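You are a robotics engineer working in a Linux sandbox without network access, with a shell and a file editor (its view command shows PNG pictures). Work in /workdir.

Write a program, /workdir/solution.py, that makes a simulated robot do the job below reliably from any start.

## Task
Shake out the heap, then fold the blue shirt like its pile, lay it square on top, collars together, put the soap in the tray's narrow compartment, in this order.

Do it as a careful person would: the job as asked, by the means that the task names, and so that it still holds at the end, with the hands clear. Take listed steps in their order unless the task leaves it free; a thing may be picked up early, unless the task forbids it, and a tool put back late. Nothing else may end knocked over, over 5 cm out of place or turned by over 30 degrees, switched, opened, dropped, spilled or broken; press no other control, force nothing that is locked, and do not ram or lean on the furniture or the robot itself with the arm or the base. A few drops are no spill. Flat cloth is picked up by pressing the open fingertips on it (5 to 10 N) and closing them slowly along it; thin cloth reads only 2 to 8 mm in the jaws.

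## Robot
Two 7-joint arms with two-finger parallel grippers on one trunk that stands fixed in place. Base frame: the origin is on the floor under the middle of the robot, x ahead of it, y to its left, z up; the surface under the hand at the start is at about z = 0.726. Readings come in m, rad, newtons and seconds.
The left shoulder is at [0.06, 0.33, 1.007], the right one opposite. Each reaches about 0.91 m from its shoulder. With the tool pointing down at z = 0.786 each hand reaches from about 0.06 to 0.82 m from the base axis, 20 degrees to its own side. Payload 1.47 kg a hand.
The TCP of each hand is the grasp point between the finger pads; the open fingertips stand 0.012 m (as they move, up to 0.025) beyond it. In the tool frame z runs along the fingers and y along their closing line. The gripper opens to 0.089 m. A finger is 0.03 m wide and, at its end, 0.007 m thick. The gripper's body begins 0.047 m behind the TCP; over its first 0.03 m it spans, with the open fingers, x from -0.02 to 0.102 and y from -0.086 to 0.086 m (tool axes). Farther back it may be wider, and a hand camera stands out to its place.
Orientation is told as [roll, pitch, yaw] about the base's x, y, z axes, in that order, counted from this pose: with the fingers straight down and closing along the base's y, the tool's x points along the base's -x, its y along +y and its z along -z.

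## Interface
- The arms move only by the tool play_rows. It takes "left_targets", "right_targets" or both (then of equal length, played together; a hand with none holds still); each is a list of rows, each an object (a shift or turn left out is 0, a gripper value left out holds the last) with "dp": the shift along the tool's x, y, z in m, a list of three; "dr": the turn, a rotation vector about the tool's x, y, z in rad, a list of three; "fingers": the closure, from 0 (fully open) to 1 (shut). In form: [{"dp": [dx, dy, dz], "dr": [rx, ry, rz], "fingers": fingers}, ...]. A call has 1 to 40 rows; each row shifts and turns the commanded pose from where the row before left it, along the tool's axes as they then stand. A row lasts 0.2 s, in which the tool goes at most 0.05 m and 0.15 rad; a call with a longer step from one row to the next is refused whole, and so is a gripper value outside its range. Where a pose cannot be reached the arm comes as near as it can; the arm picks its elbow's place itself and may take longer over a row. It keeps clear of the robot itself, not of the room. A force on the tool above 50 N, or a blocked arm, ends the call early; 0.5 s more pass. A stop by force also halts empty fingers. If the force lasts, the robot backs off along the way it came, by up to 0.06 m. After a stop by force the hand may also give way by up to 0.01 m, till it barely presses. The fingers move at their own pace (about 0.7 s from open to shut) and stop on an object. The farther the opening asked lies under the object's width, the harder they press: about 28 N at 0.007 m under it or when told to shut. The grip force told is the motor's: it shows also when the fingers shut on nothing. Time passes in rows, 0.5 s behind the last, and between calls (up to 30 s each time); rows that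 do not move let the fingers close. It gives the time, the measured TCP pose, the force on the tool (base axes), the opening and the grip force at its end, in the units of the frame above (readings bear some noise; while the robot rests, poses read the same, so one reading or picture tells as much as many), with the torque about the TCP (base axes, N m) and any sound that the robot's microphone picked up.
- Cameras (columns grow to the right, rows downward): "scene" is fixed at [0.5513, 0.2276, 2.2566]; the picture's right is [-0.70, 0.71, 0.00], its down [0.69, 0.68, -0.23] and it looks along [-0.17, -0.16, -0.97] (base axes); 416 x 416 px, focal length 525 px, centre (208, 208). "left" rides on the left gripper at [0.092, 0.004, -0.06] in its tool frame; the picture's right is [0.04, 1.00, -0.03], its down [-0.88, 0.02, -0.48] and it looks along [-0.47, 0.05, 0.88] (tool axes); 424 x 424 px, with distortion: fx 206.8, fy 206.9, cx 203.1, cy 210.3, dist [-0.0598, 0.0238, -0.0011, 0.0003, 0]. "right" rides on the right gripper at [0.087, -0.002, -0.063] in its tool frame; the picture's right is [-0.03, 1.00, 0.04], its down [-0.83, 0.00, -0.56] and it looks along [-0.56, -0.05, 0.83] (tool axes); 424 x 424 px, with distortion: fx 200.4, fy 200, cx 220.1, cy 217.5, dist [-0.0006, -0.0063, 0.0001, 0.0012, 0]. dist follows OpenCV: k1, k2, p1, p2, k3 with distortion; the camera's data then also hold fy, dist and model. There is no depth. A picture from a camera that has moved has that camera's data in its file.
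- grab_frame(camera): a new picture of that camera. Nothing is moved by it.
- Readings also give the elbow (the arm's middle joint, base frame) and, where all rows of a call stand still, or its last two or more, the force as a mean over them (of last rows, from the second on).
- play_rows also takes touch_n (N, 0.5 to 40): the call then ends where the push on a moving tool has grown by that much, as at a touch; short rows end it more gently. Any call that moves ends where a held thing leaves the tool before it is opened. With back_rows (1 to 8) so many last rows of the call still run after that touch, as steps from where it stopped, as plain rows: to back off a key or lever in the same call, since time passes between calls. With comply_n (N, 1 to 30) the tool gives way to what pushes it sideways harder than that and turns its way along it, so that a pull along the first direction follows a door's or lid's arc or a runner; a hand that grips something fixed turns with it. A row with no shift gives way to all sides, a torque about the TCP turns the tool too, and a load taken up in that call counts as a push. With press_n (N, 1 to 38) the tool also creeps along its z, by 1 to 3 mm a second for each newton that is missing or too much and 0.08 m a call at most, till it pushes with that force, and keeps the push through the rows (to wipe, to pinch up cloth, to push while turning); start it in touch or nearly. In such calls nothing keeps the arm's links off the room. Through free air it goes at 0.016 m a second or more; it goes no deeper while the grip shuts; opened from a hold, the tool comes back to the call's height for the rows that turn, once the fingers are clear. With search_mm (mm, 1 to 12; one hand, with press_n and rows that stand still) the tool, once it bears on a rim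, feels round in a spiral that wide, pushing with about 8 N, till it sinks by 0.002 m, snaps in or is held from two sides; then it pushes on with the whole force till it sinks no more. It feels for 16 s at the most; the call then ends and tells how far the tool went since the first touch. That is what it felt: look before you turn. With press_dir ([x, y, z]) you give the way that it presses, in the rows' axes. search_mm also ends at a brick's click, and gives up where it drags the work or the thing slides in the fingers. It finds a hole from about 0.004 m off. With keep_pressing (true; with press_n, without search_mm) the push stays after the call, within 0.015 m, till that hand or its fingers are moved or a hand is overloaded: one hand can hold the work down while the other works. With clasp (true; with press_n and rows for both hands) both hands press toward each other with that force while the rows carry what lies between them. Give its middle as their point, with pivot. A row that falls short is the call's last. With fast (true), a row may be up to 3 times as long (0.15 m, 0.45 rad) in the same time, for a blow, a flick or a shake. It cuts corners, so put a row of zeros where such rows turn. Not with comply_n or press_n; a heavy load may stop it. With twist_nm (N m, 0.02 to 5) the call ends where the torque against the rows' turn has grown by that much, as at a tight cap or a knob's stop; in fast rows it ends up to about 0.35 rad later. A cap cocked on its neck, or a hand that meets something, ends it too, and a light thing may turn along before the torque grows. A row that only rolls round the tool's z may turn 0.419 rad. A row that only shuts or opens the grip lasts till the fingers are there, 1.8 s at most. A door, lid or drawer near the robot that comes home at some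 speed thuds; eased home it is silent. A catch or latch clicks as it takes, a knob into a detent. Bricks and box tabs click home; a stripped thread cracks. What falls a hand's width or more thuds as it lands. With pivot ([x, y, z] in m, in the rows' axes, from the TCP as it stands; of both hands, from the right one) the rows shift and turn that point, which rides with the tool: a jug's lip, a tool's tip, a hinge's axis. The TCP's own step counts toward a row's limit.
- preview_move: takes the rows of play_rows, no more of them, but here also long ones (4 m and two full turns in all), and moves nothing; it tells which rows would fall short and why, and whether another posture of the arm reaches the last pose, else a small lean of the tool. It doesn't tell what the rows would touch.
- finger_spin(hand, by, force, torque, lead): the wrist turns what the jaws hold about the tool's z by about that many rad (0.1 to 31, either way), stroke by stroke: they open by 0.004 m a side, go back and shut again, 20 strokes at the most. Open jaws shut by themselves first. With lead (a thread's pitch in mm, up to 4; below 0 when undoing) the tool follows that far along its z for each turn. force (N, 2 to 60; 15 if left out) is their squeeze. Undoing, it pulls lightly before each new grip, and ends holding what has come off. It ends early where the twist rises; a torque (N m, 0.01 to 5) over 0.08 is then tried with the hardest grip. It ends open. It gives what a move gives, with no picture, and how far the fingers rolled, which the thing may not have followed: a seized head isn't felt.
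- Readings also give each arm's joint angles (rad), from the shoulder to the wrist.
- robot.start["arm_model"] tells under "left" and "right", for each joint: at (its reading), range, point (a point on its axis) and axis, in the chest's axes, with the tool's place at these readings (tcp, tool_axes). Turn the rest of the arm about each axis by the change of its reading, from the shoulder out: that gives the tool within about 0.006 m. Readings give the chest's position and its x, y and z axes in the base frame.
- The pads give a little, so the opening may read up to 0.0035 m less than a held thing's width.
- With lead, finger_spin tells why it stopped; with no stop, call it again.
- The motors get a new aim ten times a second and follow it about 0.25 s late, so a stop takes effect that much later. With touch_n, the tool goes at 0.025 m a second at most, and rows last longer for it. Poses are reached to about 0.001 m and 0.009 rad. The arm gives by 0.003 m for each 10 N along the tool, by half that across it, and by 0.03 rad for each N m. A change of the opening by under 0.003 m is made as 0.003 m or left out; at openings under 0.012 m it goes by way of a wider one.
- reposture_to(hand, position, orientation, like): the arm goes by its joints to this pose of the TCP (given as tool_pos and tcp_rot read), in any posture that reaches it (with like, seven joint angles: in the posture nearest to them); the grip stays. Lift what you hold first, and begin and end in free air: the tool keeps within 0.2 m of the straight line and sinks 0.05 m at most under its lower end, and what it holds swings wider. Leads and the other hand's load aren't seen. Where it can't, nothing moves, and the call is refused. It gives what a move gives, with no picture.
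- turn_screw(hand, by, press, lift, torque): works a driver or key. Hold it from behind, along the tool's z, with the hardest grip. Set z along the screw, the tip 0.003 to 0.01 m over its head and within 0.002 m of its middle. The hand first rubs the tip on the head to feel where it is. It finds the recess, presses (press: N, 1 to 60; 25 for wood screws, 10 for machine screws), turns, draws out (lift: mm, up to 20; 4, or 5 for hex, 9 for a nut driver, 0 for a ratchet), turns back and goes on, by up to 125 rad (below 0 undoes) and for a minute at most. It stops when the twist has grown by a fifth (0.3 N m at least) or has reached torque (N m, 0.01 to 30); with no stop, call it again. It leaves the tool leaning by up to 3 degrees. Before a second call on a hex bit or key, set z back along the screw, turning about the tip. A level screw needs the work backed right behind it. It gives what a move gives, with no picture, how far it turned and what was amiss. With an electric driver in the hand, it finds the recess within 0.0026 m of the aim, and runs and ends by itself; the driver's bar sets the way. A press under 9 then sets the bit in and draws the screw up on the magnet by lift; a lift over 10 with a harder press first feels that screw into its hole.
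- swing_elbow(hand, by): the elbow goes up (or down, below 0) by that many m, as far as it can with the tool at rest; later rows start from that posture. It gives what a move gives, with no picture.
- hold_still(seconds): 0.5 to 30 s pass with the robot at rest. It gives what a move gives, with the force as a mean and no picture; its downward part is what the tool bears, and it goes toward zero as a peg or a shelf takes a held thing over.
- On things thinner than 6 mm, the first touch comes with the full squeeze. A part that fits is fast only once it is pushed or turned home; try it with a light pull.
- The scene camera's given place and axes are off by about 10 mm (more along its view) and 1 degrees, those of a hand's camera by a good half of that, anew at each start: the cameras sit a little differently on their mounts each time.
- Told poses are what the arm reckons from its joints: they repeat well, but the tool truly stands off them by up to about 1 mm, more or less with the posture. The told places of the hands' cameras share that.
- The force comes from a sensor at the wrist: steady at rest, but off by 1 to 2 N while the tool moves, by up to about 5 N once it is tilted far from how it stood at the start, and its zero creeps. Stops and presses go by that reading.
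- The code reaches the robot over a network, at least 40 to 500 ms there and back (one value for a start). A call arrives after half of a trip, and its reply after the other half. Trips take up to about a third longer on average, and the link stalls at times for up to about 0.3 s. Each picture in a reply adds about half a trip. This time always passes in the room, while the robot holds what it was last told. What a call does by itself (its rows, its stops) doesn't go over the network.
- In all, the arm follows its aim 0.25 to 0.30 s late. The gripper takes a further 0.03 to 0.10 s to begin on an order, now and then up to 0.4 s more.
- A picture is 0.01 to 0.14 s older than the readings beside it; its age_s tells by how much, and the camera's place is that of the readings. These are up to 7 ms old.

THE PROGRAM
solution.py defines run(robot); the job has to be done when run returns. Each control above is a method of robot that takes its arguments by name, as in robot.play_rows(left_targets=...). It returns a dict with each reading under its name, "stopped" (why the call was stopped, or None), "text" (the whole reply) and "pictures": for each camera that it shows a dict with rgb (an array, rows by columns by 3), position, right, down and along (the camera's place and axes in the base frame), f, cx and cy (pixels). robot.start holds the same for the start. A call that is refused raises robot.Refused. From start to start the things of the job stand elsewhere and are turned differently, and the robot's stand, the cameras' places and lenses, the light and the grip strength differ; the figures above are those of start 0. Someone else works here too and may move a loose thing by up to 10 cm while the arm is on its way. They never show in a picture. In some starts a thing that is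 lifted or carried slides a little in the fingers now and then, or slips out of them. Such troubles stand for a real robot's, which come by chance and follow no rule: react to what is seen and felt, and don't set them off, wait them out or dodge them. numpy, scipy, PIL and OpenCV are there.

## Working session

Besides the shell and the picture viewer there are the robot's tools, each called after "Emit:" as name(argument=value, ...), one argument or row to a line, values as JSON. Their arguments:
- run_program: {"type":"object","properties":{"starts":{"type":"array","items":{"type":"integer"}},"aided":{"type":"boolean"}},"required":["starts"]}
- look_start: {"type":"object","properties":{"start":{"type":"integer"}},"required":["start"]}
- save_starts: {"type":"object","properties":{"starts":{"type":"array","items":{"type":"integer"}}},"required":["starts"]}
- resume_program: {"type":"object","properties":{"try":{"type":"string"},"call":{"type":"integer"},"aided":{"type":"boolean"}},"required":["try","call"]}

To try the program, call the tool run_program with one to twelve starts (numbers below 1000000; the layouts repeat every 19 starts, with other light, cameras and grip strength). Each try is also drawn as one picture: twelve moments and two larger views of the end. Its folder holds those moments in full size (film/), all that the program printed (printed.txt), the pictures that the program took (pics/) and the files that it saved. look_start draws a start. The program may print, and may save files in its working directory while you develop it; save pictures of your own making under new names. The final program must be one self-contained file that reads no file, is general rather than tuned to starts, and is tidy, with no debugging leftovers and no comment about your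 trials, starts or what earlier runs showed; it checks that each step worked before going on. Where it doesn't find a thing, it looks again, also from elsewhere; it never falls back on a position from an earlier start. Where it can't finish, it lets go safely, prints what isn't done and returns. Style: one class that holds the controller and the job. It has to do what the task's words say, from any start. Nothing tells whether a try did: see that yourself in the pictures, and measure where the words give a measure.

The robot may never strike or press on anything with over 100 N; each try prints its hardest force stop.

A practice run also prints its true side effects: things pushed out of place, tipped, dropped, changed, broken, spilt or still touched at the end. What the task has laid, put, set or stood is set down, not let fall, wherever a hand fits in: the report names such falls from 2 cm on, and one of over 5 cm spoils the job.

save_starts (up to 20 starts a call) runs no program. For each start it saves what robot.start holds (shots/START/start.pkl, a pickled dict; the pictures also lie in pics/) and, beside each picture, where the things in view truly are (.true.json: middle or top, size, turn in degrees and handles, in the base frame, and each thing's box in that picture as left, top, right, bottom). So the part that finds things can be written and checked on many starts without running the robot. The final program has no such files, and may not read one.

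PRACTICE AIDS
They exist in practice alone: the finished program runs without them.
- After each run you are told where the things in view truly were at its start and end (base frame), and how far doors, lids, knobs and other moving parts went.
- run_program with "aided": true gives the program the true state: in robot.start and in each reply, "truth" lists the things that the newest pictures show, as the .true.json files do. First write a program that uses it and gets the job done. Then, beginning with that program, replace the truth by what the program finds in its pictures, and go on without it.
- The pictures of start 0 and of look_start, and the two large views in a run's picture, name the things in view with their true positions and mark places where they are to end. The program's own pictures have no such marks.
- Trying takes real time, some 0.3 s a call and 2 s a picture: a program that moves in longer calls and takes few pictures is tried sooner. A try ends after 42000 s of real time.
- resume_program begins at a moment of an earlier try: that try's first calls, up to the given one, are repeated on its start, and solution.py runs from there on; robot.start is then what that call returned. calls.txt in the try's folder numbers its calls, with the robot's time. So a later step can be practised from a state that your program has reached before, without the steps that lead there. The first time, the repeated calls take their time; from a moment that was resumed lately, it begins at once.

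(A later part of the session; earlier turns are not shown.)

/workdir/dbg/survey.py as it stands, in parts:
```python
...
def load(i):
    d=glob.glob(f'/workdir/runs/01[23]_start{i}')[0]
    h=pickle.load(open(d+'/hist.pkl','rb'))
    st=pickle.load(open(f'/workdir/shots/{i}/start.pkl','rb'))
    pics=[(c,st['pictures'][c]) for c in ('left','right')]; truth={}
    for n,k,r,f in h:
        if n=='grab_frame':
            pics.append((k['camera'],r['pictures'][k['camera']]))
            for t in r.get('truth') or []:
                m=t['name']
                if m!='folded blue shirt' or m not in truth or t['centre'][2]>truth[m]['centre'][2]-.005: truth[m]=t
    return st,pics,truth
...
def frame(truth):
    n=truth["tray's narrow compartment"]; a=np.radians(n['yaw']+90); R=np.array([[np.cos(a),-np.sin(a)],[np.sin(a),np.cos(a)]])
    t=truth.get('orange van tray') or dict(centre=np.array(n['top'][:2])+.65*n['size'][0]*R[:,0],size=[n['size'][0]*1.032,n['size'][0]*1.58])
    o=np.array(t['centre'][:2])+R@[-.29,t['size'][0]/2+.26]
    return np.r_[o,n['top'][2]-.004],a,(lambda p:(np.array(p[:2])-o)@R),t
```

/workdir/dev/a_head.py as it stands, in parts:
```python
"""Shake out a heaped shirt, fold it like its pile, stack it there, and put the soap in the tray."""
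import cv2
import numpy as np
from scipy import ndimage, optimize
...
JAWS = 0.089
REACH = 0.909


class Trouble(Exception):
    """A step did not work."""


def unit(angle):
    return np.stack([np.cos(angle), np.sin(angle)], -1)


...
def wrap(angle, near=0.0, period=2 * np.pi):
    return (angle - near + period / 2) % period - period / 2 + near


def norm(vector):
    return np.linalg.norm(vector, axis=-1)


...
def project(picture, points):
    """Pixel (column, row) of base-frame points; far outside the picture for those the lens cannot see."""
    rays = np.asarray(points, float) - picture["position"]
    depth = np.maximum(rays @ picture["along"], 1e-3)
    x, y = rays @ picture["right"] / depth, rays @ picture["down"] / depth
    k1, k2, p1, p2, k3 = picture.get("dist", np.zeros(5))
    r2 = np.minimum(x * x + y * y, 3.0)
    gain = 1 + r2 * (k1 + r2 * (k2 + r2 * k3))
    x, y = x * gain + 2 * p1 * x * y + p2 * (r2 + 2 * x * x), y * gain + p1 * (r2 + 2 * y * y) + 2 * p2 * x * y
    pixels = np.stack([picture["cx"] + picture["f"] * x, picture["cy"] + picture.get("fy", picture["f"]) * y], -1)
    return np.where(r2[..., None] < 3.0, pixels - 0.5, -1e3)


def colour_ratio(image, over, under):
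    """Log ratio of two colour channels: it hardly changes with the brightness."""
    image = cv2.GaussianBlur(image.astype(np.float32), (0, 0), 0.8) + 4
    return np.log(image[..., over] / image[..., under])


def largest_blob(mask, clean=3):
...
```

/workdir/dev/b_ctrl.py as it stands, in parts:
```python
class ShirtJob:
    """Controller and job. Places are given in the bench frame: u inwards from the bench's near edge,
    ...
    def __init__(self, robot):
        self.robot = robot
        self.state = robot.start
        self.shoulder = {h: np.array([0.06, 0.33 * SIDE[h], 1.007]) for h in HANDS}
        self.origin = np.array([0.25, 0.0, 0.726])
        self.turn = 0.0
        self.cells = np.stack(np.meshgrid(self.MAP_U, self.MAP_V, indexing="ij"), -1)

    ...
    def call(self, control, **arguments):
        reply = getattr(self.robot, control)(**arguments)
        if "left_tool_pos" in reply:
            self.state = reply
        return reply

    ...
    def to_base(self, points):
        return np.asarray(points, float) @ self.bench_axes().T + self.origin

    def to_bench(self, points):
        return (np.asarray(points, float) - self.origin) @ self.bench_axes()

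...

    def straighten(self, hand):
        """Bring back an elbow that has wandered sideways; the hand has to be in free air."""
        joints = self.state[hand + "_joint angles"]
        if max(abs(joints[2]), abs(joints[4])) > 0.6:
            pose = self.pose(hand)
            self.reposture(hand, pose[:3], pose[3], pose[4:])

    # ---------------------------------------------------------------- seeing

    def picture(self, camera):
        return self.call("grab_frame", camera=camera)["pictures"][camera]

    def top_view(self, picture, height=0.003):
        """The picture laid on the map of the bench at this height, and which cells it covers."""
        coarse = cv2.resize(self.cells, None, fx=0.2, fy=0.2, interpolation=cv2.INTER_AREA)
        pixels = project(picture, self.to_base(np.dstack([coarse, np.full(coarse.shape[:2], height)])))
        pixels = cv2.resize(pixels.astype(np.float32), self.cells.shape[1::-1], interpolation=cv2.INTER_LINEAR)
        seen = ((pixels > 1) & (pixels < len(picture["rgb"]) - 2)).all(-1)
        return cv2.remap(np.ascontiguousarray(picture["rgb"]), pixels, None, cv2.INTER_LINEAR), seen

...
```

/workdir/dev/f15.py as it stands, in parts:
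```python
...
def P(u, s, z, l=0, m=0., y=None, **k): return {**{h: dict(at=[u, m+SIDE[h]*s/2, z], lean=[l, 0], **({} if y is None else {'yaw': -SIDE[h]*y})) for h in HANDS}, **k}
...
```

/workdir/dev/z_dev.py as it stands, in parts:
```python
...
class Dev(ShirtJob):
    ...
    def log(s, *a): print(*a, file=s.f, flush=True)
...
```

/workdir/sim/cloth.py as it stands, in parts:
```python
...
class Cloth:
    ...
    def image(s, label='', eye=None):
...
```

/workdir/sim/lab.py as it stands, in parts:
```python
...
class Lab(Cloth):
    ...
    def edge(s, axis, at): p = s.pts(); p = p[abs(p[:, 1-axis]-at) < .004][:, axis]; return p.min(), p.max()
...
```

View /workdir/dbg/t.png

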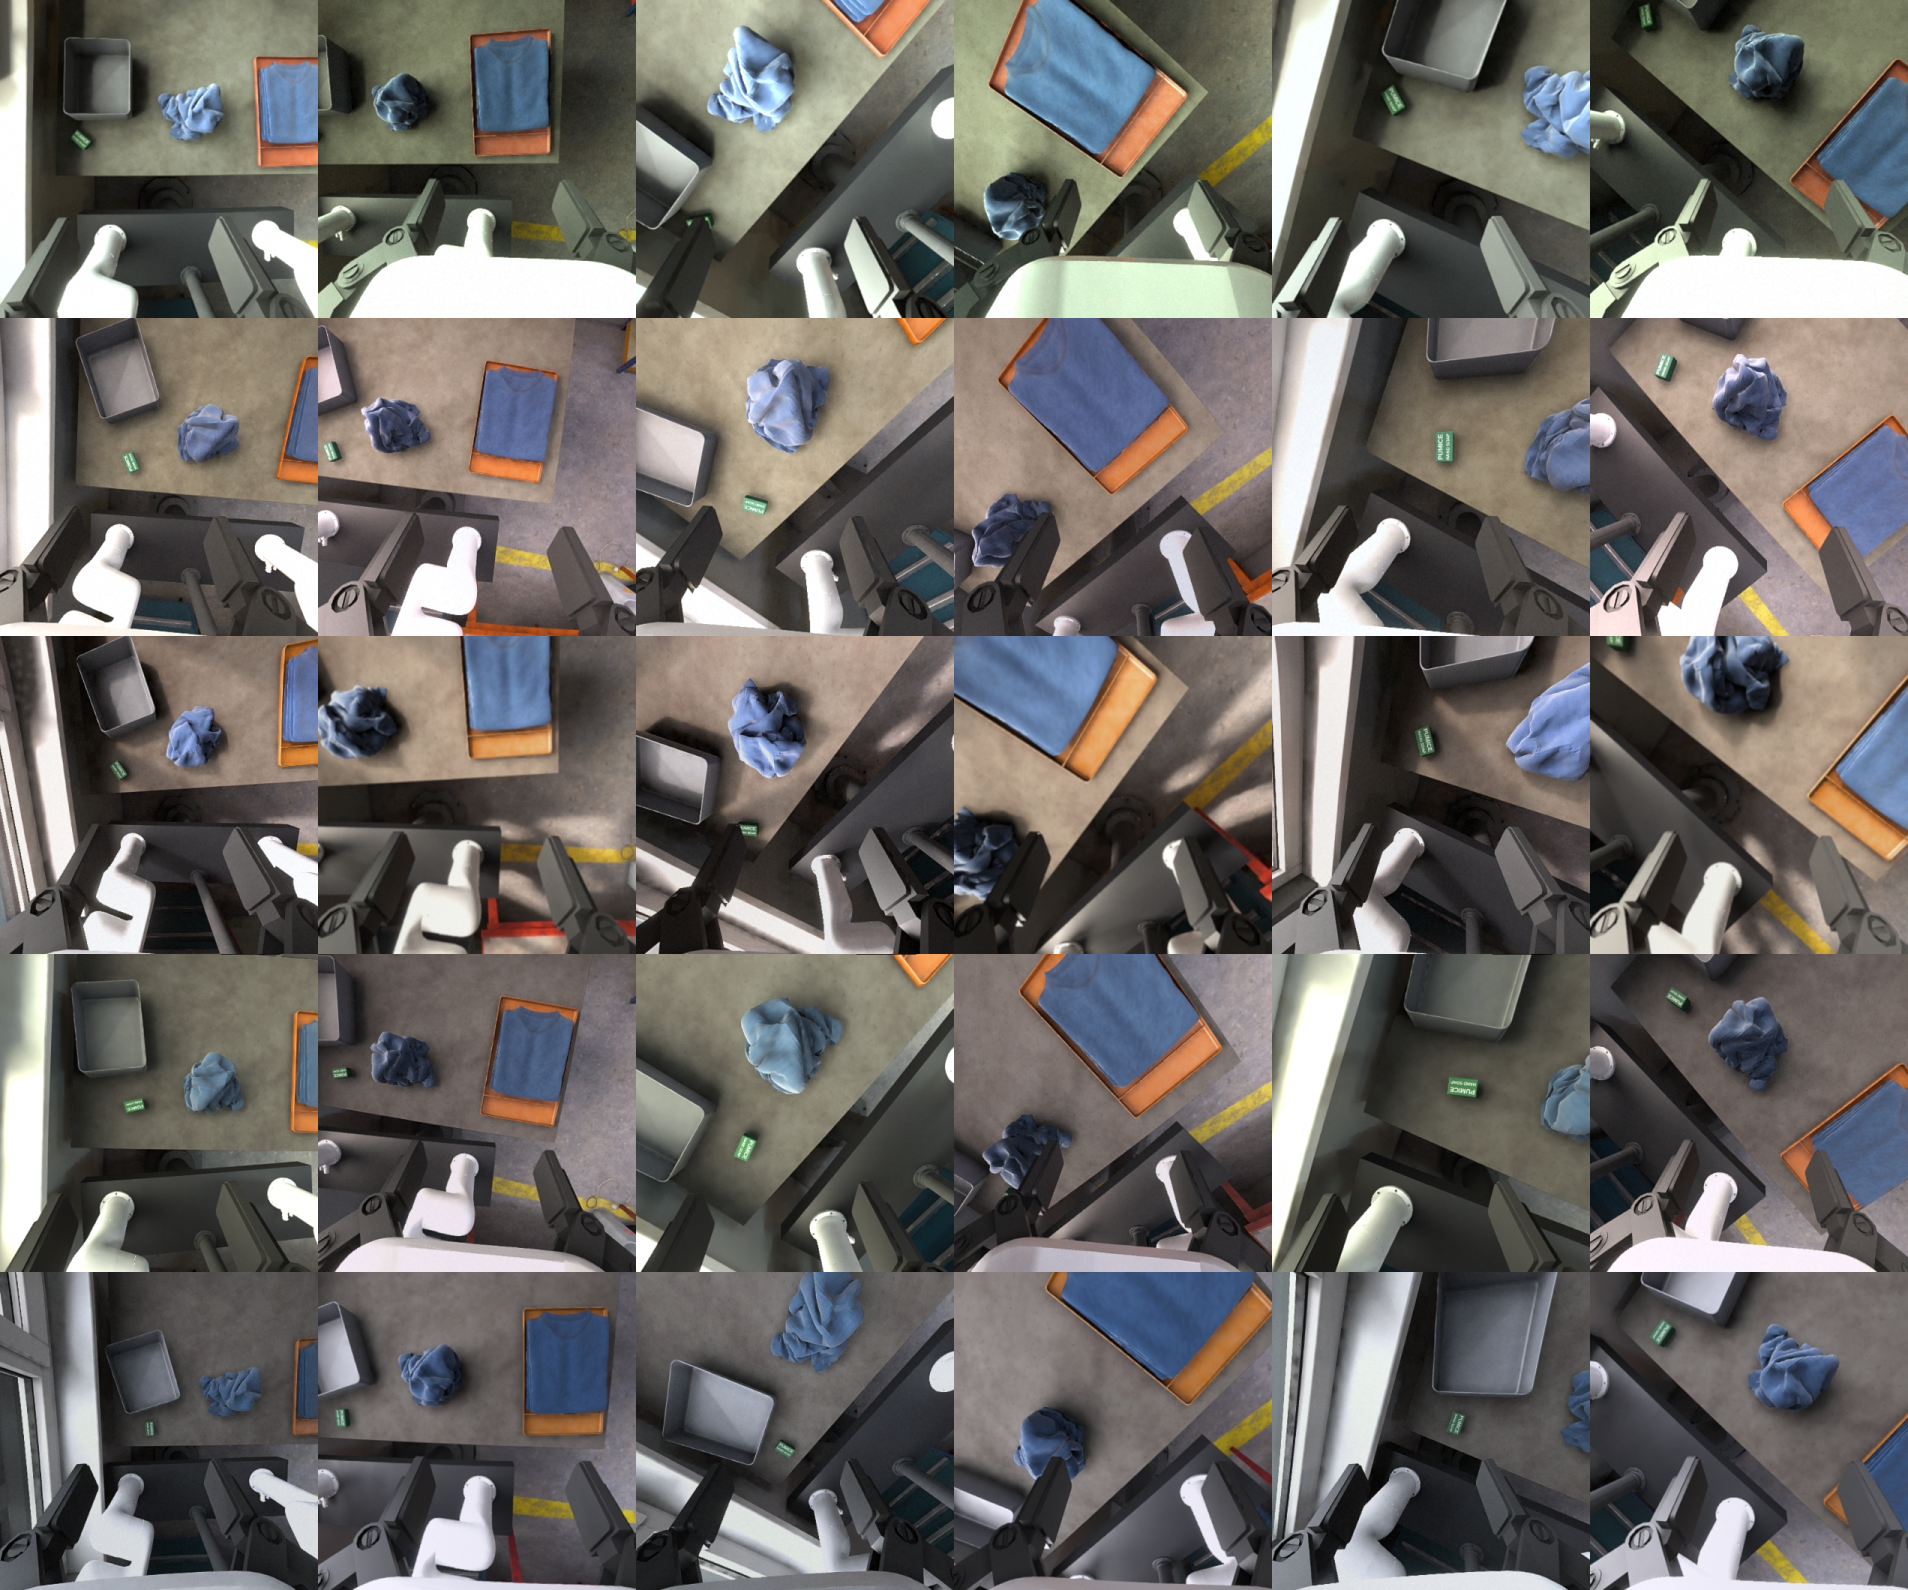

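```bash
cd /workdir; mkdir -p src; cp dev/a_head.py src/a_head.py; python3 - <<'E'
s=open('dev/b_ctrl.py').read()
open('src/b_ctrl.py','w').write(s[:s.index('    # ---------------------------------------------------------------- seeing')])
s=open('src/a_head.py').read()
s=s.replace('''def colour_ratio(''','''def camera_axes(picture):
    return np.stack([picture["right"], picture["down"], picture["along"]], 1)


def remounted(picture, error):
    """The picture with its camera turned and shifted along its own axes by the six values of error."""
    axes = camera_axes(picture)
    right, down, along = (axes @ Rotation.from_rotvec(error[:3]).as_matrix()).T
    return {**picture, "position": picture["position"] + axes @ error[3:], "right": right, "down": down, "along": along}


def blur(image, sigma):
    return cv2.GaussianBlur(image.astype(np.float32), (0, 0), sigma)


def grown(mask, cells):
    """The mask widened by so many cells, or narrowed if that is below zero."""
    if cells < 0:
        return ~grown(~mask, -cells)
    return cv2.distanceTransform((~mask).astype(np.uint8), cv2.DIST_L2, 5) <= cells


def colour_ratio(''').replace("cv2.GaussianBlur(image.astype(np.float32), (0, 0), 0.8) + 4","blur(image, 0.8) + 4")
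open('src/a_head.py','w').write(s)
E
cat > src/c_cam.py <<'E'
    # ---------------------------------------------------------------- cameras

    def picture(self, camera):
        return remounted(self.call("grab_frame", camera=camera)["pictures"][camera], self.mount[camera])

    def top_view(self, picture, height=0.003):
        """The picture laid on the map of the bench at this height, and which cells it covers."""
        coarse = cv2.resize(self.cells, None, fx=0.2, fy=0.2, interpolation=cv2.INTER_AREA)
        pixels = project(picture, self.to_base(np.dstack([coarse, np.full(coarse.shape[:2], height)])))
        pixels = cv2.resize(pixels.astype(np.float32), self.cells.shape[1::-1], interpolation=cv2.INTER_LINEAR)
        seen = ((pixels > 1) & (pixels < len(picture["rgb"]) - 2)).all(-1)
        return cv2.remap(np.ascontiguousarray(picture["rgb"]), pixels, None, cv2.INTER_LINEAR), seen

    def bench_grain(self, picture):
        """The mottling of the bench top in a picture, and where that top is bare."""
        view, seen = self.top_view(picture, 0.0)
        u, v = self.cells[..., 0], self.cells[..., 1]
        area = seen & (u > 0.02) & (u < 0.75) & (v > -0.6) & (v < 0.45)
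        grey = np.log(view.sum(-1) + 12.0)
        bare = area.copy()
        for tone, spread in ((colour_ratio(view, 2, 0), 0.22), (grey, 0.6)):
            bare &= np.abs(blur(tone, 2) - np.median(tone[area & (np.abs(v) < 0.3)])) < spread
        return np.tanh((blur(grey, 1.8) - blur(grey, 8)) / 0.04), bare

    def calibrate(self, shots):
        """Find how the cameras sit on their mounts, and the bench's height, from patches of the bench top
        that two pictures share."""
        half, search = 20, 18
        grains = [self.bench_grain(picture) for _, picture in shots]
        pairs, places = [], []
        for a, (grain_a, bare_a) in enumerate(grains):
            for b, (grain_b, bare_b) in enumerate(grains[:a]):
                shared = grown(bare_a & bare_b, -half)
                for row, column in np.argwhere(shared[40:-40:16, 40:-40:16]) * 16 + 40:
                    around = lambda image, r: image[row - r:row + r + 1, column - r:column + r + 1]
                    match = cv2.matchTemplate(around(grain_b, half + search), around(grain_a, half), cv2.TM_CCOEFF_NORMED)
                    i, j = np.unravel_index(match.argmax(), match.shape)
                    if match[i, j] > 0.55 and 0 < min(i, j) and max(i, j) < 2 * search and (match > 0.85 * match[i, j]).sum() < 40:
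                        peak = [(line[2] - line[0]) / (4 * line[1] - 2 * line[0] - 2 * line[2] + 1e-9)
                                for line in (match[i - 1:i + 2, j], match[i, j - 1:j + 2])]
                        at = self.cells[row, column]
                        pairs.append((a, b))
                        places.append([[*at, 0], [*(at - (np.array([i, j]) + peak - search) * self.CELL), 0]])
        if len(pairs) < 40:
            raise Trouble("the bench top is not seen well enough")
        pairs, places = np.array(pairs), self.to_base(places)
        axes = np.array([camera_axes(picture) for _, picture in shots])[pairs]
        eyes = np.array([picture["position"] for _, picture in shots])[pairs]
        cameras = np.array([CAMERAS.index(camera) for camera, _ in shots])[pairs]
        rays = np.einsum("nkji,nkj->nki", axes, places - eyes)
        doubt = np.r_[np.repeat([0.012, 0.005, 0.012, 0.005, 0.02, 0.015], 3), 0.015]

        def misfit(scaled):
            errors = (scaled * doubt)[:-1].reshape(-1, 6)
            turned = np.einsum("nkij,nkj->nki", axes @ Rotation.from_rotvec(errors[:, :3]).as_matrix()[cameras], rays)
            moved = eyes + np.einsum("nkij,nkj->nki", axes, errors[cameras, 3:])
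            hits = moved + turned * (self.origin[2] + scaled[-1] * doubt[-1] - moved[..., 2:]) / turned[..., 2:]
            return (hits[:, 0] - hits[:, 1])[:, :2]

        scaled = np.zeros(len(doubt))
        for tolerance in (0.03, 0.01, 0.005, 0.003, 0.002, 0.0015):
            weight = 1 / (1 + (norm(misfit(scaled)) / tolerance) ** 2)[:, None] / tolerance
            scaled = optimize.least_squares(lambda x: np.r_[(misfit(x) * weight).ravel(), x], scaled, max_nfev=4).x
        self.fit = norm(misfit(scaled)), cameras
        self.mount = dict(zip(CAMERAS, (scaled * doubt)[:-1].reshape(-1, 6)))
        self.origin[2] += scaled[-1] * doubt[-1]

E
sed -i 's/^OTHER = /CAMERAS = HANDS + ("scene",)\nOTHER = /' src/a_head.py
sed -i 's/^        self.turn = 0.0/        self.turn = 0.0\n        self.mount = {camera: np.zeros(6) for camera in CAMERAS}/' src/b_ctrl.py
cat > dbg/prog.py <<'E'
import os; os.environ.setdefault('OPENBLAS_NUM_THREADS', '1')
import glob,sys,time
sys.path.insert(0,'/workdir/dbg')
from survey import load,frame
import pickle
_s=''.join(open(f).read() for f in sorted(glob.glob('/workdir/src/[a-x]_*.py'))); open('/tmp/prog_src.py','w').write(_s)
exec(compile(_s,'/tmp/prog_src.py','exec'))
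np.set_printoptions(precision=3,suppress=True,linewidth=200)
class R:
    def __init__(s,st): s.start=st
def sheet(ims, cols=4, width=1900, path='/workdir/dbg/t.png'):
    ims = list(ims)
    while len(ims) % cols: ims.append(ims[0]*0)
    im = np.vstack([np.hstack(ims[i:i+cols]) for i in range(0, len(ims), cols)]); k = min(1, width/im.shape[1]); cv2.imwrite(path, cv2.resize(im, None, fx=k, fy=k, interpolation=cv2.INTER_AREA))
def px(p): return np.round((np.array([.8,.7])-np.asarray(p)[...,:2])[...,::-1]/.002).astype(np.int32)
E
cat > dbg/tcal.py <<'E'
from prog import *
out={}
for i in range(19):
    st,pics,truth=load(i); c=ShirtJob(R(st)); t=time.time()
    try: c.calibrate(pics+[('scene',st['pictures']['scene'])])
    except Trouble as e: print(i,e); continue
    e,cam=c.fit; ok=e<.002
    print(i,len(e),ok.sum(),np.bincount(cam[ok].ravel()),'%.1f'%(np.median(e)*1000),'dz %.1f'%(1000*(c.origin[2]-frame(truth)[0][2])),*[(m*1000).round().astype(int) for m in c.mount.values()],'%.1fs'%(time.time()-t))
    out[i]=c.mount,c.origin[2]
pickle.dump(out,open('/workdir/dbg/cal.pkl','wb'))
E
python3 dbg/tcal.py
```

```text
0 1877 1409 [1272 1043  503] 1.3 dz 2.4 [ 9 10  9 -7 -1  4] [ -7  -6  -7  -3   6 -11] [-9 -8 -6 11 -1  4] 3.0s
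1 2049 1637 [1451 1607  216] 1.2 dz -1.1 [-11   4   2  -3  -2   5] [  0  10   5  -2  -3 -10] [ 15  18  11   5   0 -13] 3.2s
2 2758 2423 [2147 1944  755] 0.9 dz -0.0 [-3  9 13 -4  3 -6] [ 3 10 -1  4 -2 -5] [10  0  2  9  7 -3] 3.7s
3 2589 2184 [1739 2269  360] 1.0 dz 1.0 [-6  7 -9 -1  4  0] [ 1  7  0  0 -3 10] [ -7 -10 -11   3 -13  -9] 2.2s
4 1252 1079 [925 837 396] 0.9 dz 3.3 [ 0  4  7 -1 -2  8] [-5  4  3  0 -9 -4] [-10  -8   3   5  -3   0] 1.3s
5 2146 1489 [ 959 1640  379] 1.4 dz -3.6 [15 -2 -2  1 -3  6] [-3 -9  2 -1  1  0] [ 7  6  5 -1 -1 -2] 3.5s
6 2996 2389 [1845 2338  595] 1.1 dz -0.2 [ 0  2 -5  1  0  8] [  5   6  -7  -8  -1 -15] [-2  6  0  2 -9 19] 3.9s
7 3331 2588 [1900 2580  696] 1.1 dz 0.8 [ 7  0  3 -1 -3 14] [ 8  1 -6  0  2  4] [ 14  -3  -2   1  -5 -23] 4.0s
8 3399 2956 [2560 3298   54] 1.0 dz -0.6 [-3  7 17 -4 -1 -2] [ 3  4  4  0 -2 16] [-6 19 -4 11 -1  5] 5.1s
9 2834 2246 [1633 2307  552] 1.1 dz -0.1 [ 0 -3  3 -4 -2  3] [  6   1   1  -5  -6 -10] [ 4 12  1 11  3 14] 3.7s
10 2473 1722 [1194 1741  509] 1.4 dz -1.2 [ 0  3  7 -2 -1 -5] [-3  6  6 -3 -8  0] [ 2  7  0  2  4 26] 3.3s
11 3472 2742 [1702 3092  690] 1.2 dz -0.7 [ -8   1 -10   3   7   7] [ 1 -2  3  0 -3 -6] [ 3 -7  3 -2  2  0] 4.5s
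12 1451 1158 [ 684 1353  279] 1.1 dz 1.7 [ 3 -1 -5  7  0  0] [ -8 -11   0   0   1   8] [  9  14 -16   4  -3   6] 1.4s
13 1590 1318 [1075 1229  332] 1.0 dz -1.4 [-7 -4 -5 -2 -3 -8] [-10  -2   5   6  -1  -3] [  4 -15  21   5  -8  -7] 2.8s
14 2214 1874 [1355 1865  528] 0.9 dz 0.2 [ 3 12  0  1 -1  3] [-3  0 -4  0 -2 -2] [  7 -11 -12  -9  -1   4] 3.1s
15 3131 2525 [1696 2717  637] 1.0 dz 0.7 [-3 -2 14 -2  0 -3] [ 4  8  7  2 -8  1] [ 11  -3 -15  11  -1 -12] 4.2s
16 2647 2193 [1451 2312  623] 1.0 dz 0.4 [ 4  2 -4 -1  3 14] [ -7 -11   9   5   3  -8] [  7  11  -5  -9  -2 -14] 3.5s
17 2028 1501 [1368 1326  308] 1.3 dz -0.5 [-10   2  19  -5   2   6] [ 9  3  0  1  1 -3] [  9 -10  -5   1   0   5] 3.1s
18 1550 1295 [ 721 1478  391] 1.0 dz -0.9 [-11  -6  -4   0   3   7] [ 1 14 -2  1  3  1] [  2  -2 -13   6   5  -5] 2.8s
```

```bash
cd /workdir; cat >> dbg/prog.py <<'E'
def ready(i,true_frame=True):
    st,pics,truth=load(i); c=ShirtJob(R(st)); c.mount,c.origin[2]=pickle.load(open('/workdir/dbg/cal.pkl','rb'))[i]
    if true_frame: o,c.turn,_,_=frame(truth); c.origin[:2]=o[:2]
    return c,[(n,remounted(p,c.mount[n])) for n,p in pics+[('scene',st['pictures']['scene'])]],truth
E
cat > dbg/tb.py <<'E'
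from prog import *
ims=[]
for i in range(19):
    c,pics,truth=ready(i)
    for k in (2,6,4):
        v=c.top_view(pics[k][1],.083)[0][90:330,20:250,::-1]; ims.append(np.clip(v*(110/np.median(v[v>0])),0,255).astype(np.uint8))
sheet(ims,9)
E
python3 dbg/tb.py
```

```text
(no output)
```

View /workdir/dbg/t.png

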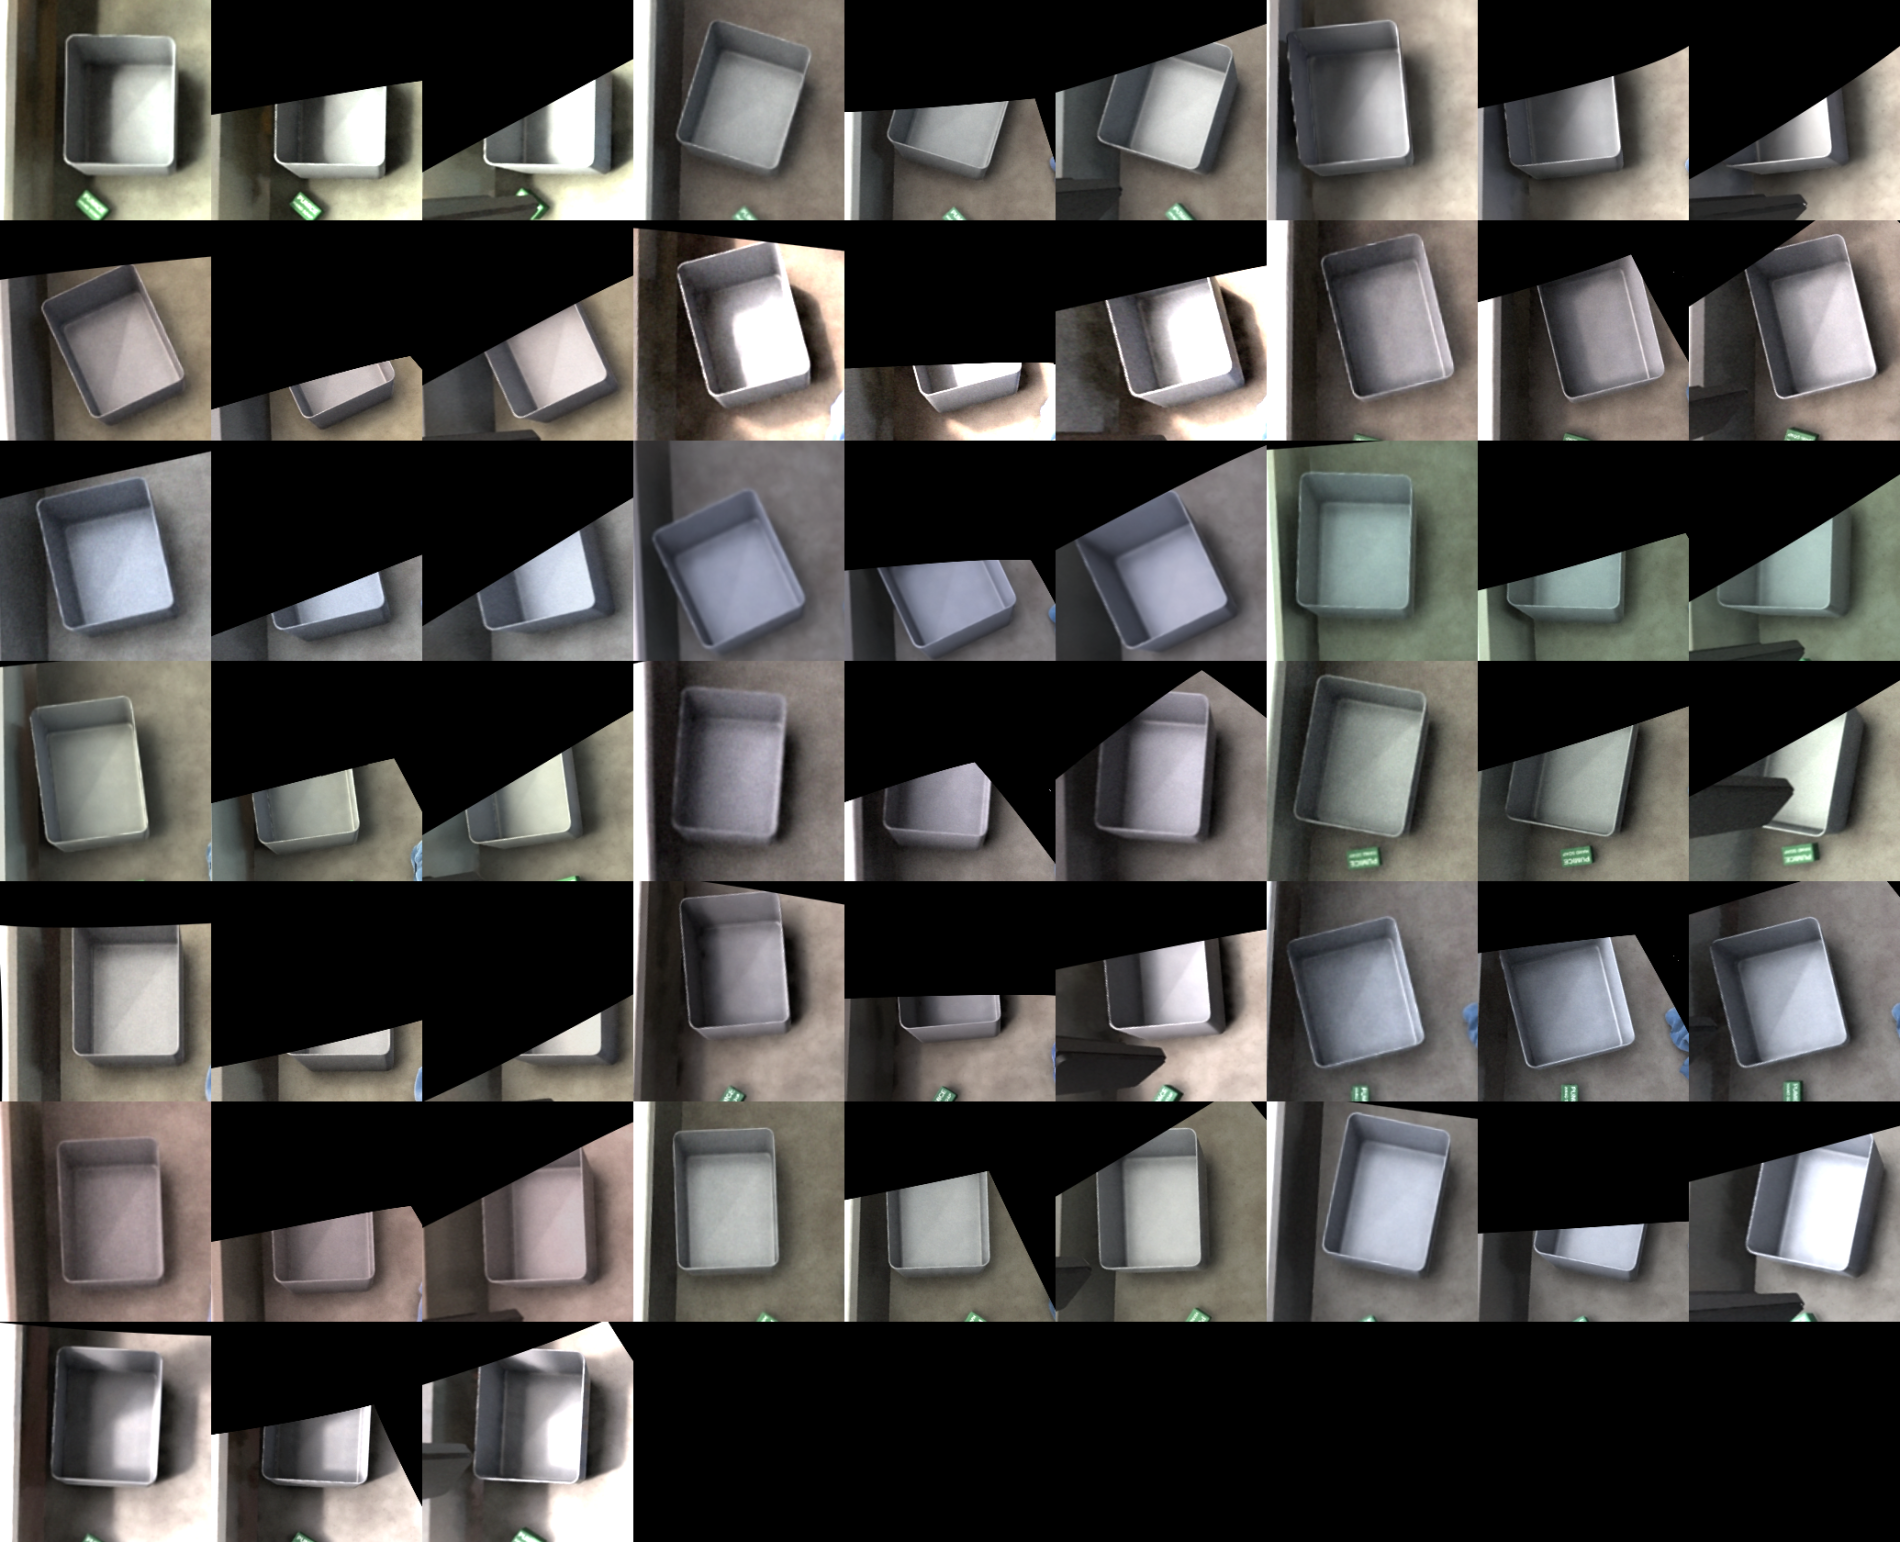

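```bash
cd /workdir; cat >> src/a_head.py <<'E'
def flat_axes(angle):
    """Rows: the direction of this heading, and the one to its left."""
    return unit(angle + np.array([0, np.pi / 2]))


def box_around(points, near):
    """Smallest box around points, its length taken along the side nearest to the heading near."""
    angle = wrap(np.radians(cv2.minAreaRect(1000 * points.astype(np.float32))[2]), near, np.pi / 2)
    local = points @ flat_axes(angle).T
    return Box((local.min(0) + local.max(0)) / 2 @ flat_axes(angle), angle, np.ptp(local, axis=0))


E
python3 - <<'E'
s=open('src/a_head.py').read()
s=s.replace('import cv2\n','from collections import namedtuple\n\nimport cv2\n').replace('''

class Trouble''','''
Box = namedtuple("Box", "centre angle size")


class Trouble''')
open('src/a_head.py','w').write(s)
E
cat > src/d_find.py <<'E'
    # ---------------------------------------------------------------- finding the rigid things

    def sample(self, image, points):
        """Values of a map at places on the bench."""
        index = (self.cells[0, 0] - points) / self.CELL
        return ndimage.map_coordinates(image.astype(np.float32), np.moveaxis(index, -1, 0), order=1, mode="nearest")

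    def inside(self, box, margin=0.0):
        return (np.abs((self.cells - box.centre) @ flat_axes(box.angle).T) < box.size / 2 + margin).all(-1)

    def tints(self, picture, height):
        """Maps of how much bluer and how much greener than the bench top things are."""
        view, seen = self.top_view(picture, height)
        blue, green = colour_ratio(view, 2, 0), colour_ratio(view, 1, 0)
        u, v = self.cells[..., 0], self.cells[..., 1]
        bench = seen & (u > 0) & (u < 0.75) & (np.abs(v) < 0.55) & (blue > -0.7) & (blue < 0.25) & (view.max(-1) < 220)
        if not bench.any():
            raise Trouble("the bench is not in view")
        return [(tint - np.median(tint[bench])) * seen for tint in (blue, green)]

    def find_tray(self, picture, near):
        blue, green = self.tints(picture, TRAY_RIM)
        orange = (blue < -0.45) & (green < -0.25)
        orange &= grown(largest_blob(grown(orange, 12) | (blue > 0.4) & grown(orange, 60)), 2)
        orange &= grown(grown(orange, -2), 6)
        if orange.sum() < 1500:
            return None
        return box_around(self.cells[orange], near)

    def find_pile(self, picture, tray, height=0.04):
        blue, _ = self.tints(picture, height)
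        pile = largest_blob((blue > 0.15) & self.inside(tray, 0.01), 7)
        return box_around(self.cells[pile], tray.angle) if pile.sum() * self.CELL ** 2 > 0.07 else None

    def find_soap(self, picture):
        blue, green = self.tints(picture, SOAP_TOP)
        green = blur(np.minimum(green - 0.6 * blue, green), 1.5) * (np.abs(self.cells[..., 1]) < 0.6) * (self.cells[..., 0] > -0.04)
        soap = green > max(0.12, 0.4 * green.max())
        soap = largest_blob(grown(grown(soap, 4), -4), 5)
        if not 0.002 < soap.sum() * self.CELL ** 2 < 0.008:
            return None
        box = box_around(self.cells[soap], 0.0)
        return box if box.size[0] > box.size[1] else box_around(self.cells[soap], np.pi / 2)

    def lines_in(self, pictures, height, feature):
        """Map of the lines that the pictures agree on at this height."""
        total, count = 0.0, 0.3
        for picture in pictures:
            view, seen = self.top_view(picture, height)
            seen = grown(seen, -5)
            total, count = total + np.tanh(feature(np.log(view + 8.0))) * seen, count + seen
        return total / count

    def find_bench_edge(self, pictures):
        """Place and heading of the normal of the bench's near edge."""
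        steps = self.lines_in(pictures, 0.0, lambda view: norm(np.gradient(blur(view, 1.5), axis=0)) / 0.06)
        grid = np.stack(np.meshgrid(np.arange(-0.10, 0.03, 0.002), np.arange(-0.25, 0.35, 0.01), indexing="ij"), -1)
        angles = np.arange(-0.1, 0.1, 0.004)
        score = np.array([np.percentile(self.sample(steps, grid @ flat_axes(angle)), [15, 30, 50], axis=1).mean(0) for angle in angles])
        best = score.max(0)
        row = np.nonzero((best == ndimage.maximum_filter1d(best, 11)) & (best > 0.6 * best.max()))[0][-1]
        return grid[row, 0, 0], angles[score[:, row].argmax()]

    def find_basket(self, pictures, near, heights):
        """The basket's rim, a thin bright line, within 0.1 m of a place: its box and its height."""
        offsets = np.arange(-0.28, 0.28, 0.003)
        grid = np.stack(np.meshgrid(offsets, offsets, indexing="ij"), -1)
        best = (0.2, None, None)
        for height in heights:
            rim = self.lines_in(pictures, height, lambda view: (blur(view, 1) - blur(view, 3)).mean(-1) / 0.06)
            for angle in np.arange(-0.7, 0.7, 0.02):
                turned = self.sample(rim, near + grid @ flat_axes(angle))
                sides = []
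                for lines, run, halves in ((turned, 55, range(40, 60)), (turned.T, 75, range(31, 46))):
                    lines = ndimage.uniform_filter1d(lines, run, axis=1, mode="constant")
                    pairs = np.array([np.roll(lines, k // 2, 0) + np.roll(lines, -k // 2, 0) for k in range(2 * halves[0], 2 * halves[-1])])
                    sides.append((pairs.max(0), pairs.argmax(0) + 2 * halves[0]))
                score = (sides[0][0] + sides[1][0].T) / 4 * (np.abs(grid) < 0.11).all(-1)
                i, j = np.unravel_index(score.argmax(), score.shape)
                if score[i, j] > best[0]:
                    size = 0.003 * np.array([sides[0][1][i, j], sides[1][1][j, i]])
                    best = (score[i, j], Box(near + grid[i, j] @ flat_axes(angle), angle, size), height)
        self.score = best[0]
        return best[1:]

E
sed -i 's/^REACH = 0.909/REACH = 0.909\nTRAY_RIM, SOAP_TOP = 0.017, 0.026/' src/a_head.py
cat > dbg/tfind.py <<'E'
from prog import *
ims=[]
def draw(v,b,col):
    if b: cv2.polylines(v,[px(b.centre+np.array([[1,1],[1,-1],[-1,-1],[-1,1]])*b.size/2@flat_axes(b.angle))],True,col,1)
def cmp(c,b,t,k=-1):
    if b is None or t is None: return 'None'
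    return f"{((b.centre-c.to_bench(t['centre'])[:2])*1000).round()} {np.degrees(wrap(b.angle+c.turn-np.radians(t['yaw']),0,np.pi/2)):.1f} {((b.size-t['size'][:2][::k])*1000).round()}"
for i in range(19):
    c,pics,truth=ready(i); P=[p for n,p in pics]; t0=time.time()
    tray=c.find_tray(P[3],0); pile=c.find_pile(P[3],tray); soap=c.find_soap(P[6]); e=c.find_bench_edge(P[2:8]); b,h=c.find_basket([P[2],P[4],P[6]],np.array([.39,.43]),np.arange(.07,.115,.008))
    print(i,'T',cmp(c,tray,truth.get('orange van tray')),'P',cmp(c,pile,truth.get('folded blue shirt')),'S',cmp(c,soap,truth['soap'],1),cmp(c,c.find_soap(P[2]),truth['soap'],1),'E',np.array(e),'B %.2f'%c.score,np.r_[b.centre,b.angle,b.size,h],'%.0f'%(time.time()-t0))
    v=c.top_view(P[2],h)[0].copy(); v0=c.top_view(P[2],0)[0]; v[320:]=v0[320:]; v[:,350:]=c.top_view(P[3],0)[0][:,350:]; v=np.clip(v[...,::-1]*1.5,0,255).astype(np.uint8).copy()
    draw(v,b,(0,0,255)); draw(v,soap,(0,0,255)); cv2.polylines(v,[px(np.array([[.7,.585],[e[0],.585],[e[0],-.615],[.7,-.615]])@flat_axes(e[1]))],False,(0,255,0),1); ims.append(v)
sheet(ims,4)
E
python3 dbg/tfind.py
```

```text
0 T [ 2. -5.] 0.0 [-1.  1.] P [-4. -0.] -1.0 [-22.   2.] S [-1. -2.] -3.0 [10. 10.] [-1. -1.] 1.4 [14. 12.] E [ 0.024 -0.028] B 0.81 [0.395 0.396 0.    0.276 0.231 0.094] 8
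1 T [-1. -1.] 0.0 [-2. -2.] P [-8.  0.] -1.0 [-24.   6.] S [-1.  1.] 0.5 [2. 2.] [-1. -1.] 3.0 [4. 3.] E [-0.018 -0.028] B 0.81 [ 0.414  0.418 -0.3    0.276  0.225  0.086] 10
2 T [-1. -3.] -0.4 [-1. -3.] P [-9. -0.] -1.0 [-30.  -4.] S [ 0. -3.] -0.4 [3. 6.] [-0. -3.] 0.4 [3. 6.] E [-0.022 -0.008] B 0.82 [0.414 0.48  0.1   0.297 0.237 0.086] 9
3 T [-2. -1.] 0.6 [ 0. -1.] P [-9. -1.] -1.4 [-25.   1.] S [-0. -2.] 0.7 [0. 2.] [-0. -2.] 0.1 [1. 3.] E [-0.052  0.056] B 0.77 [0.361 0.419 0.44  0.279 0.222 0.078] 10
4 T None P None S [-2. -4.] -3.4 [4. 9.] [-3. -2.] 1.4 [ 9. 10.] E [-0.02  0.  ] B 0.79 [0.404 0.421 0.28  0.291 0.222 0.086] 8
5 T [-2. -3.] -0.3 [3. 1.] P [-7.  1.] -1.0 [-26.   4.] S [-0. -0.] 0.7 [5. 4.] [-0. -1.] 0.7 [6. 5.] E [ 0.008 -0.016] B 0.85 [0.415 0.398 0.24  0.324 0.225 0.078] 5
6 T [-1. -3.] 0.3 [ 3. -0.] P [-8.  0.] -0.5 [-26.   0.] S [-1. -6.] 0.9 [10.  3.] [ 0. -5.] -1.5 [8. 3.] E [-0.004  0.028] B 0.79 [0.373 0.431 0.22  0.291 0.24  0.086] 4
7 T [0. 1.] 0.3 [-4. -4.] P [-8.  2.] -2.0 [-26.  -2.] S [-2. -2.] -0.3 [3. 5.] [-1. -2.] 1.4 [4. 6.] E [-0.014  0.048] B 0.80 [0.342 0.453 0.44  0.276 0.24  0.086] 9
8 T [-2. -0.] 0.0 [-3. -4.] P [-10.   0.] -1.0 [-28.  -2.] S [-0. -3.] -0.4 [7. 6.] [-0. -3.] -0.0 [8. 8.] E [-0.014  0.052] B 0.76 [ 0.402  0.468 -0.02   0.288  0.237  0.086] 4
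9 T [-1. -0.] -0.5 [2. 0.] P [-7.  4.] -1.0 [-28.  -2.] S [-1.  0.] 0.9 [5. 5.] [-1.  1.] 0.9 [7. 7.] E [-0.036  0.   ] B 0.81 [0.381 0.464 0.14  0.294 0.219 0.086] 5
10 T [ 1. -2.] 0.0 [2. 0.] P [-6.  3.] -0.5 [-26.   6.] S [-1.  1.] 1.7 [3. 3.] [-2.  1.] 3.4 [ 1. -0.] E [-0.006  0.028] B 0.79 [ 0.403  0.452 -0.08   0.309  0.225  0.078] 10
11 T [ 1. -1.] 0.0 [-3. -3.] P [-6.  0.] -0.3 [-24.  -1.] S [-1. -4.] 0.1 [8. 4.] [-2. -3.] 0.1 [8. 6.] E [ 0.028 -0.084] B 0.79 [ 0.415  0.458 -0.18   0.321  0.237  0.078] 10
12 T [ 1. -1.] 0.0 [-3. -6.] P [-9. -1.] -0.5 [-24.  -4.] S [-0. -2.] 0.3 [6. 2.] [-1. -2.] 0.3 [6. 4.] E [0.004 0.012] B 0.68 [0.365 0.39  0.    0.24  0.228 0.078] 10
13 T [-0. -2.] 0.0 [ 2. -1.] P [-8.  0.] -2.0 [-26.   0.] S [ 1. -2.] 0.5 [3. 5.] [ 1. -2.] -0.7 [2. 5.] E [ 0.01  -0.036] B 0.74 [0.445 0.439 0.08  0.282 0.213 0.086] 10
14 T [-1.  1.] 0.0 [-2. -2.] P [-6.  4.] -1.0 [-24.   8.] S [-1.  1.] 0.0 [1. 4.] [-1.  0.] 0.0 [5. 6.] E [ 0.028 -0.052] B 0.89 [0.38  0.467 0.24  0.285 0.243 0.078] 7
15 T [ 1. -2.] 0.0 [ 0. -1.] P [-7. -0.] -1.0 [-28.  -2.] S [ 0. -1.] 0.7 [0. 3.] [ 0. -0.] 0.4 [1. 4.] E [-0.028  0.028] B 0.79 [0.386 0.42  0.04  0.309 0.219 0.078] 9
16 T [ 0. -3.] -0.5 [ 2. -1.] P [-8.  2.] -1.7 [-23.   3.] S [1. 0.] -0.7 [2. 4.] [ 0. -1.] -0.7 [4. 5.] E [-0.016 -0.036] B 0.84 [0.412 0.46  0.04  0.3   0.219 0.078] 9
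17 T [-1. -2.] 0.0 [2. 0.] P [-10.   0.] -1.0 [-28.  -6.] S [ 0. -1.] -2.4 [7. 6.] [-0. -2.] 0.7 [7. 7.] E [ 0.024 -0.064] B 0.80 [ 0.426  0.403 -0.2    0.312  0.228  0.078] 5
18 T [-0. -2.] 0.3 [ 3. -0.] P [-7.  5.] -0.9 [-25.   8.] S [1. 0.] 0.1 [9. 7.] [1. 0.] 1.6 [10.  9.] E [ 0.02  -0.032] B 0.84 [ 0.419  0.43  -0.06   0.291  0.228  0.078] 10
```

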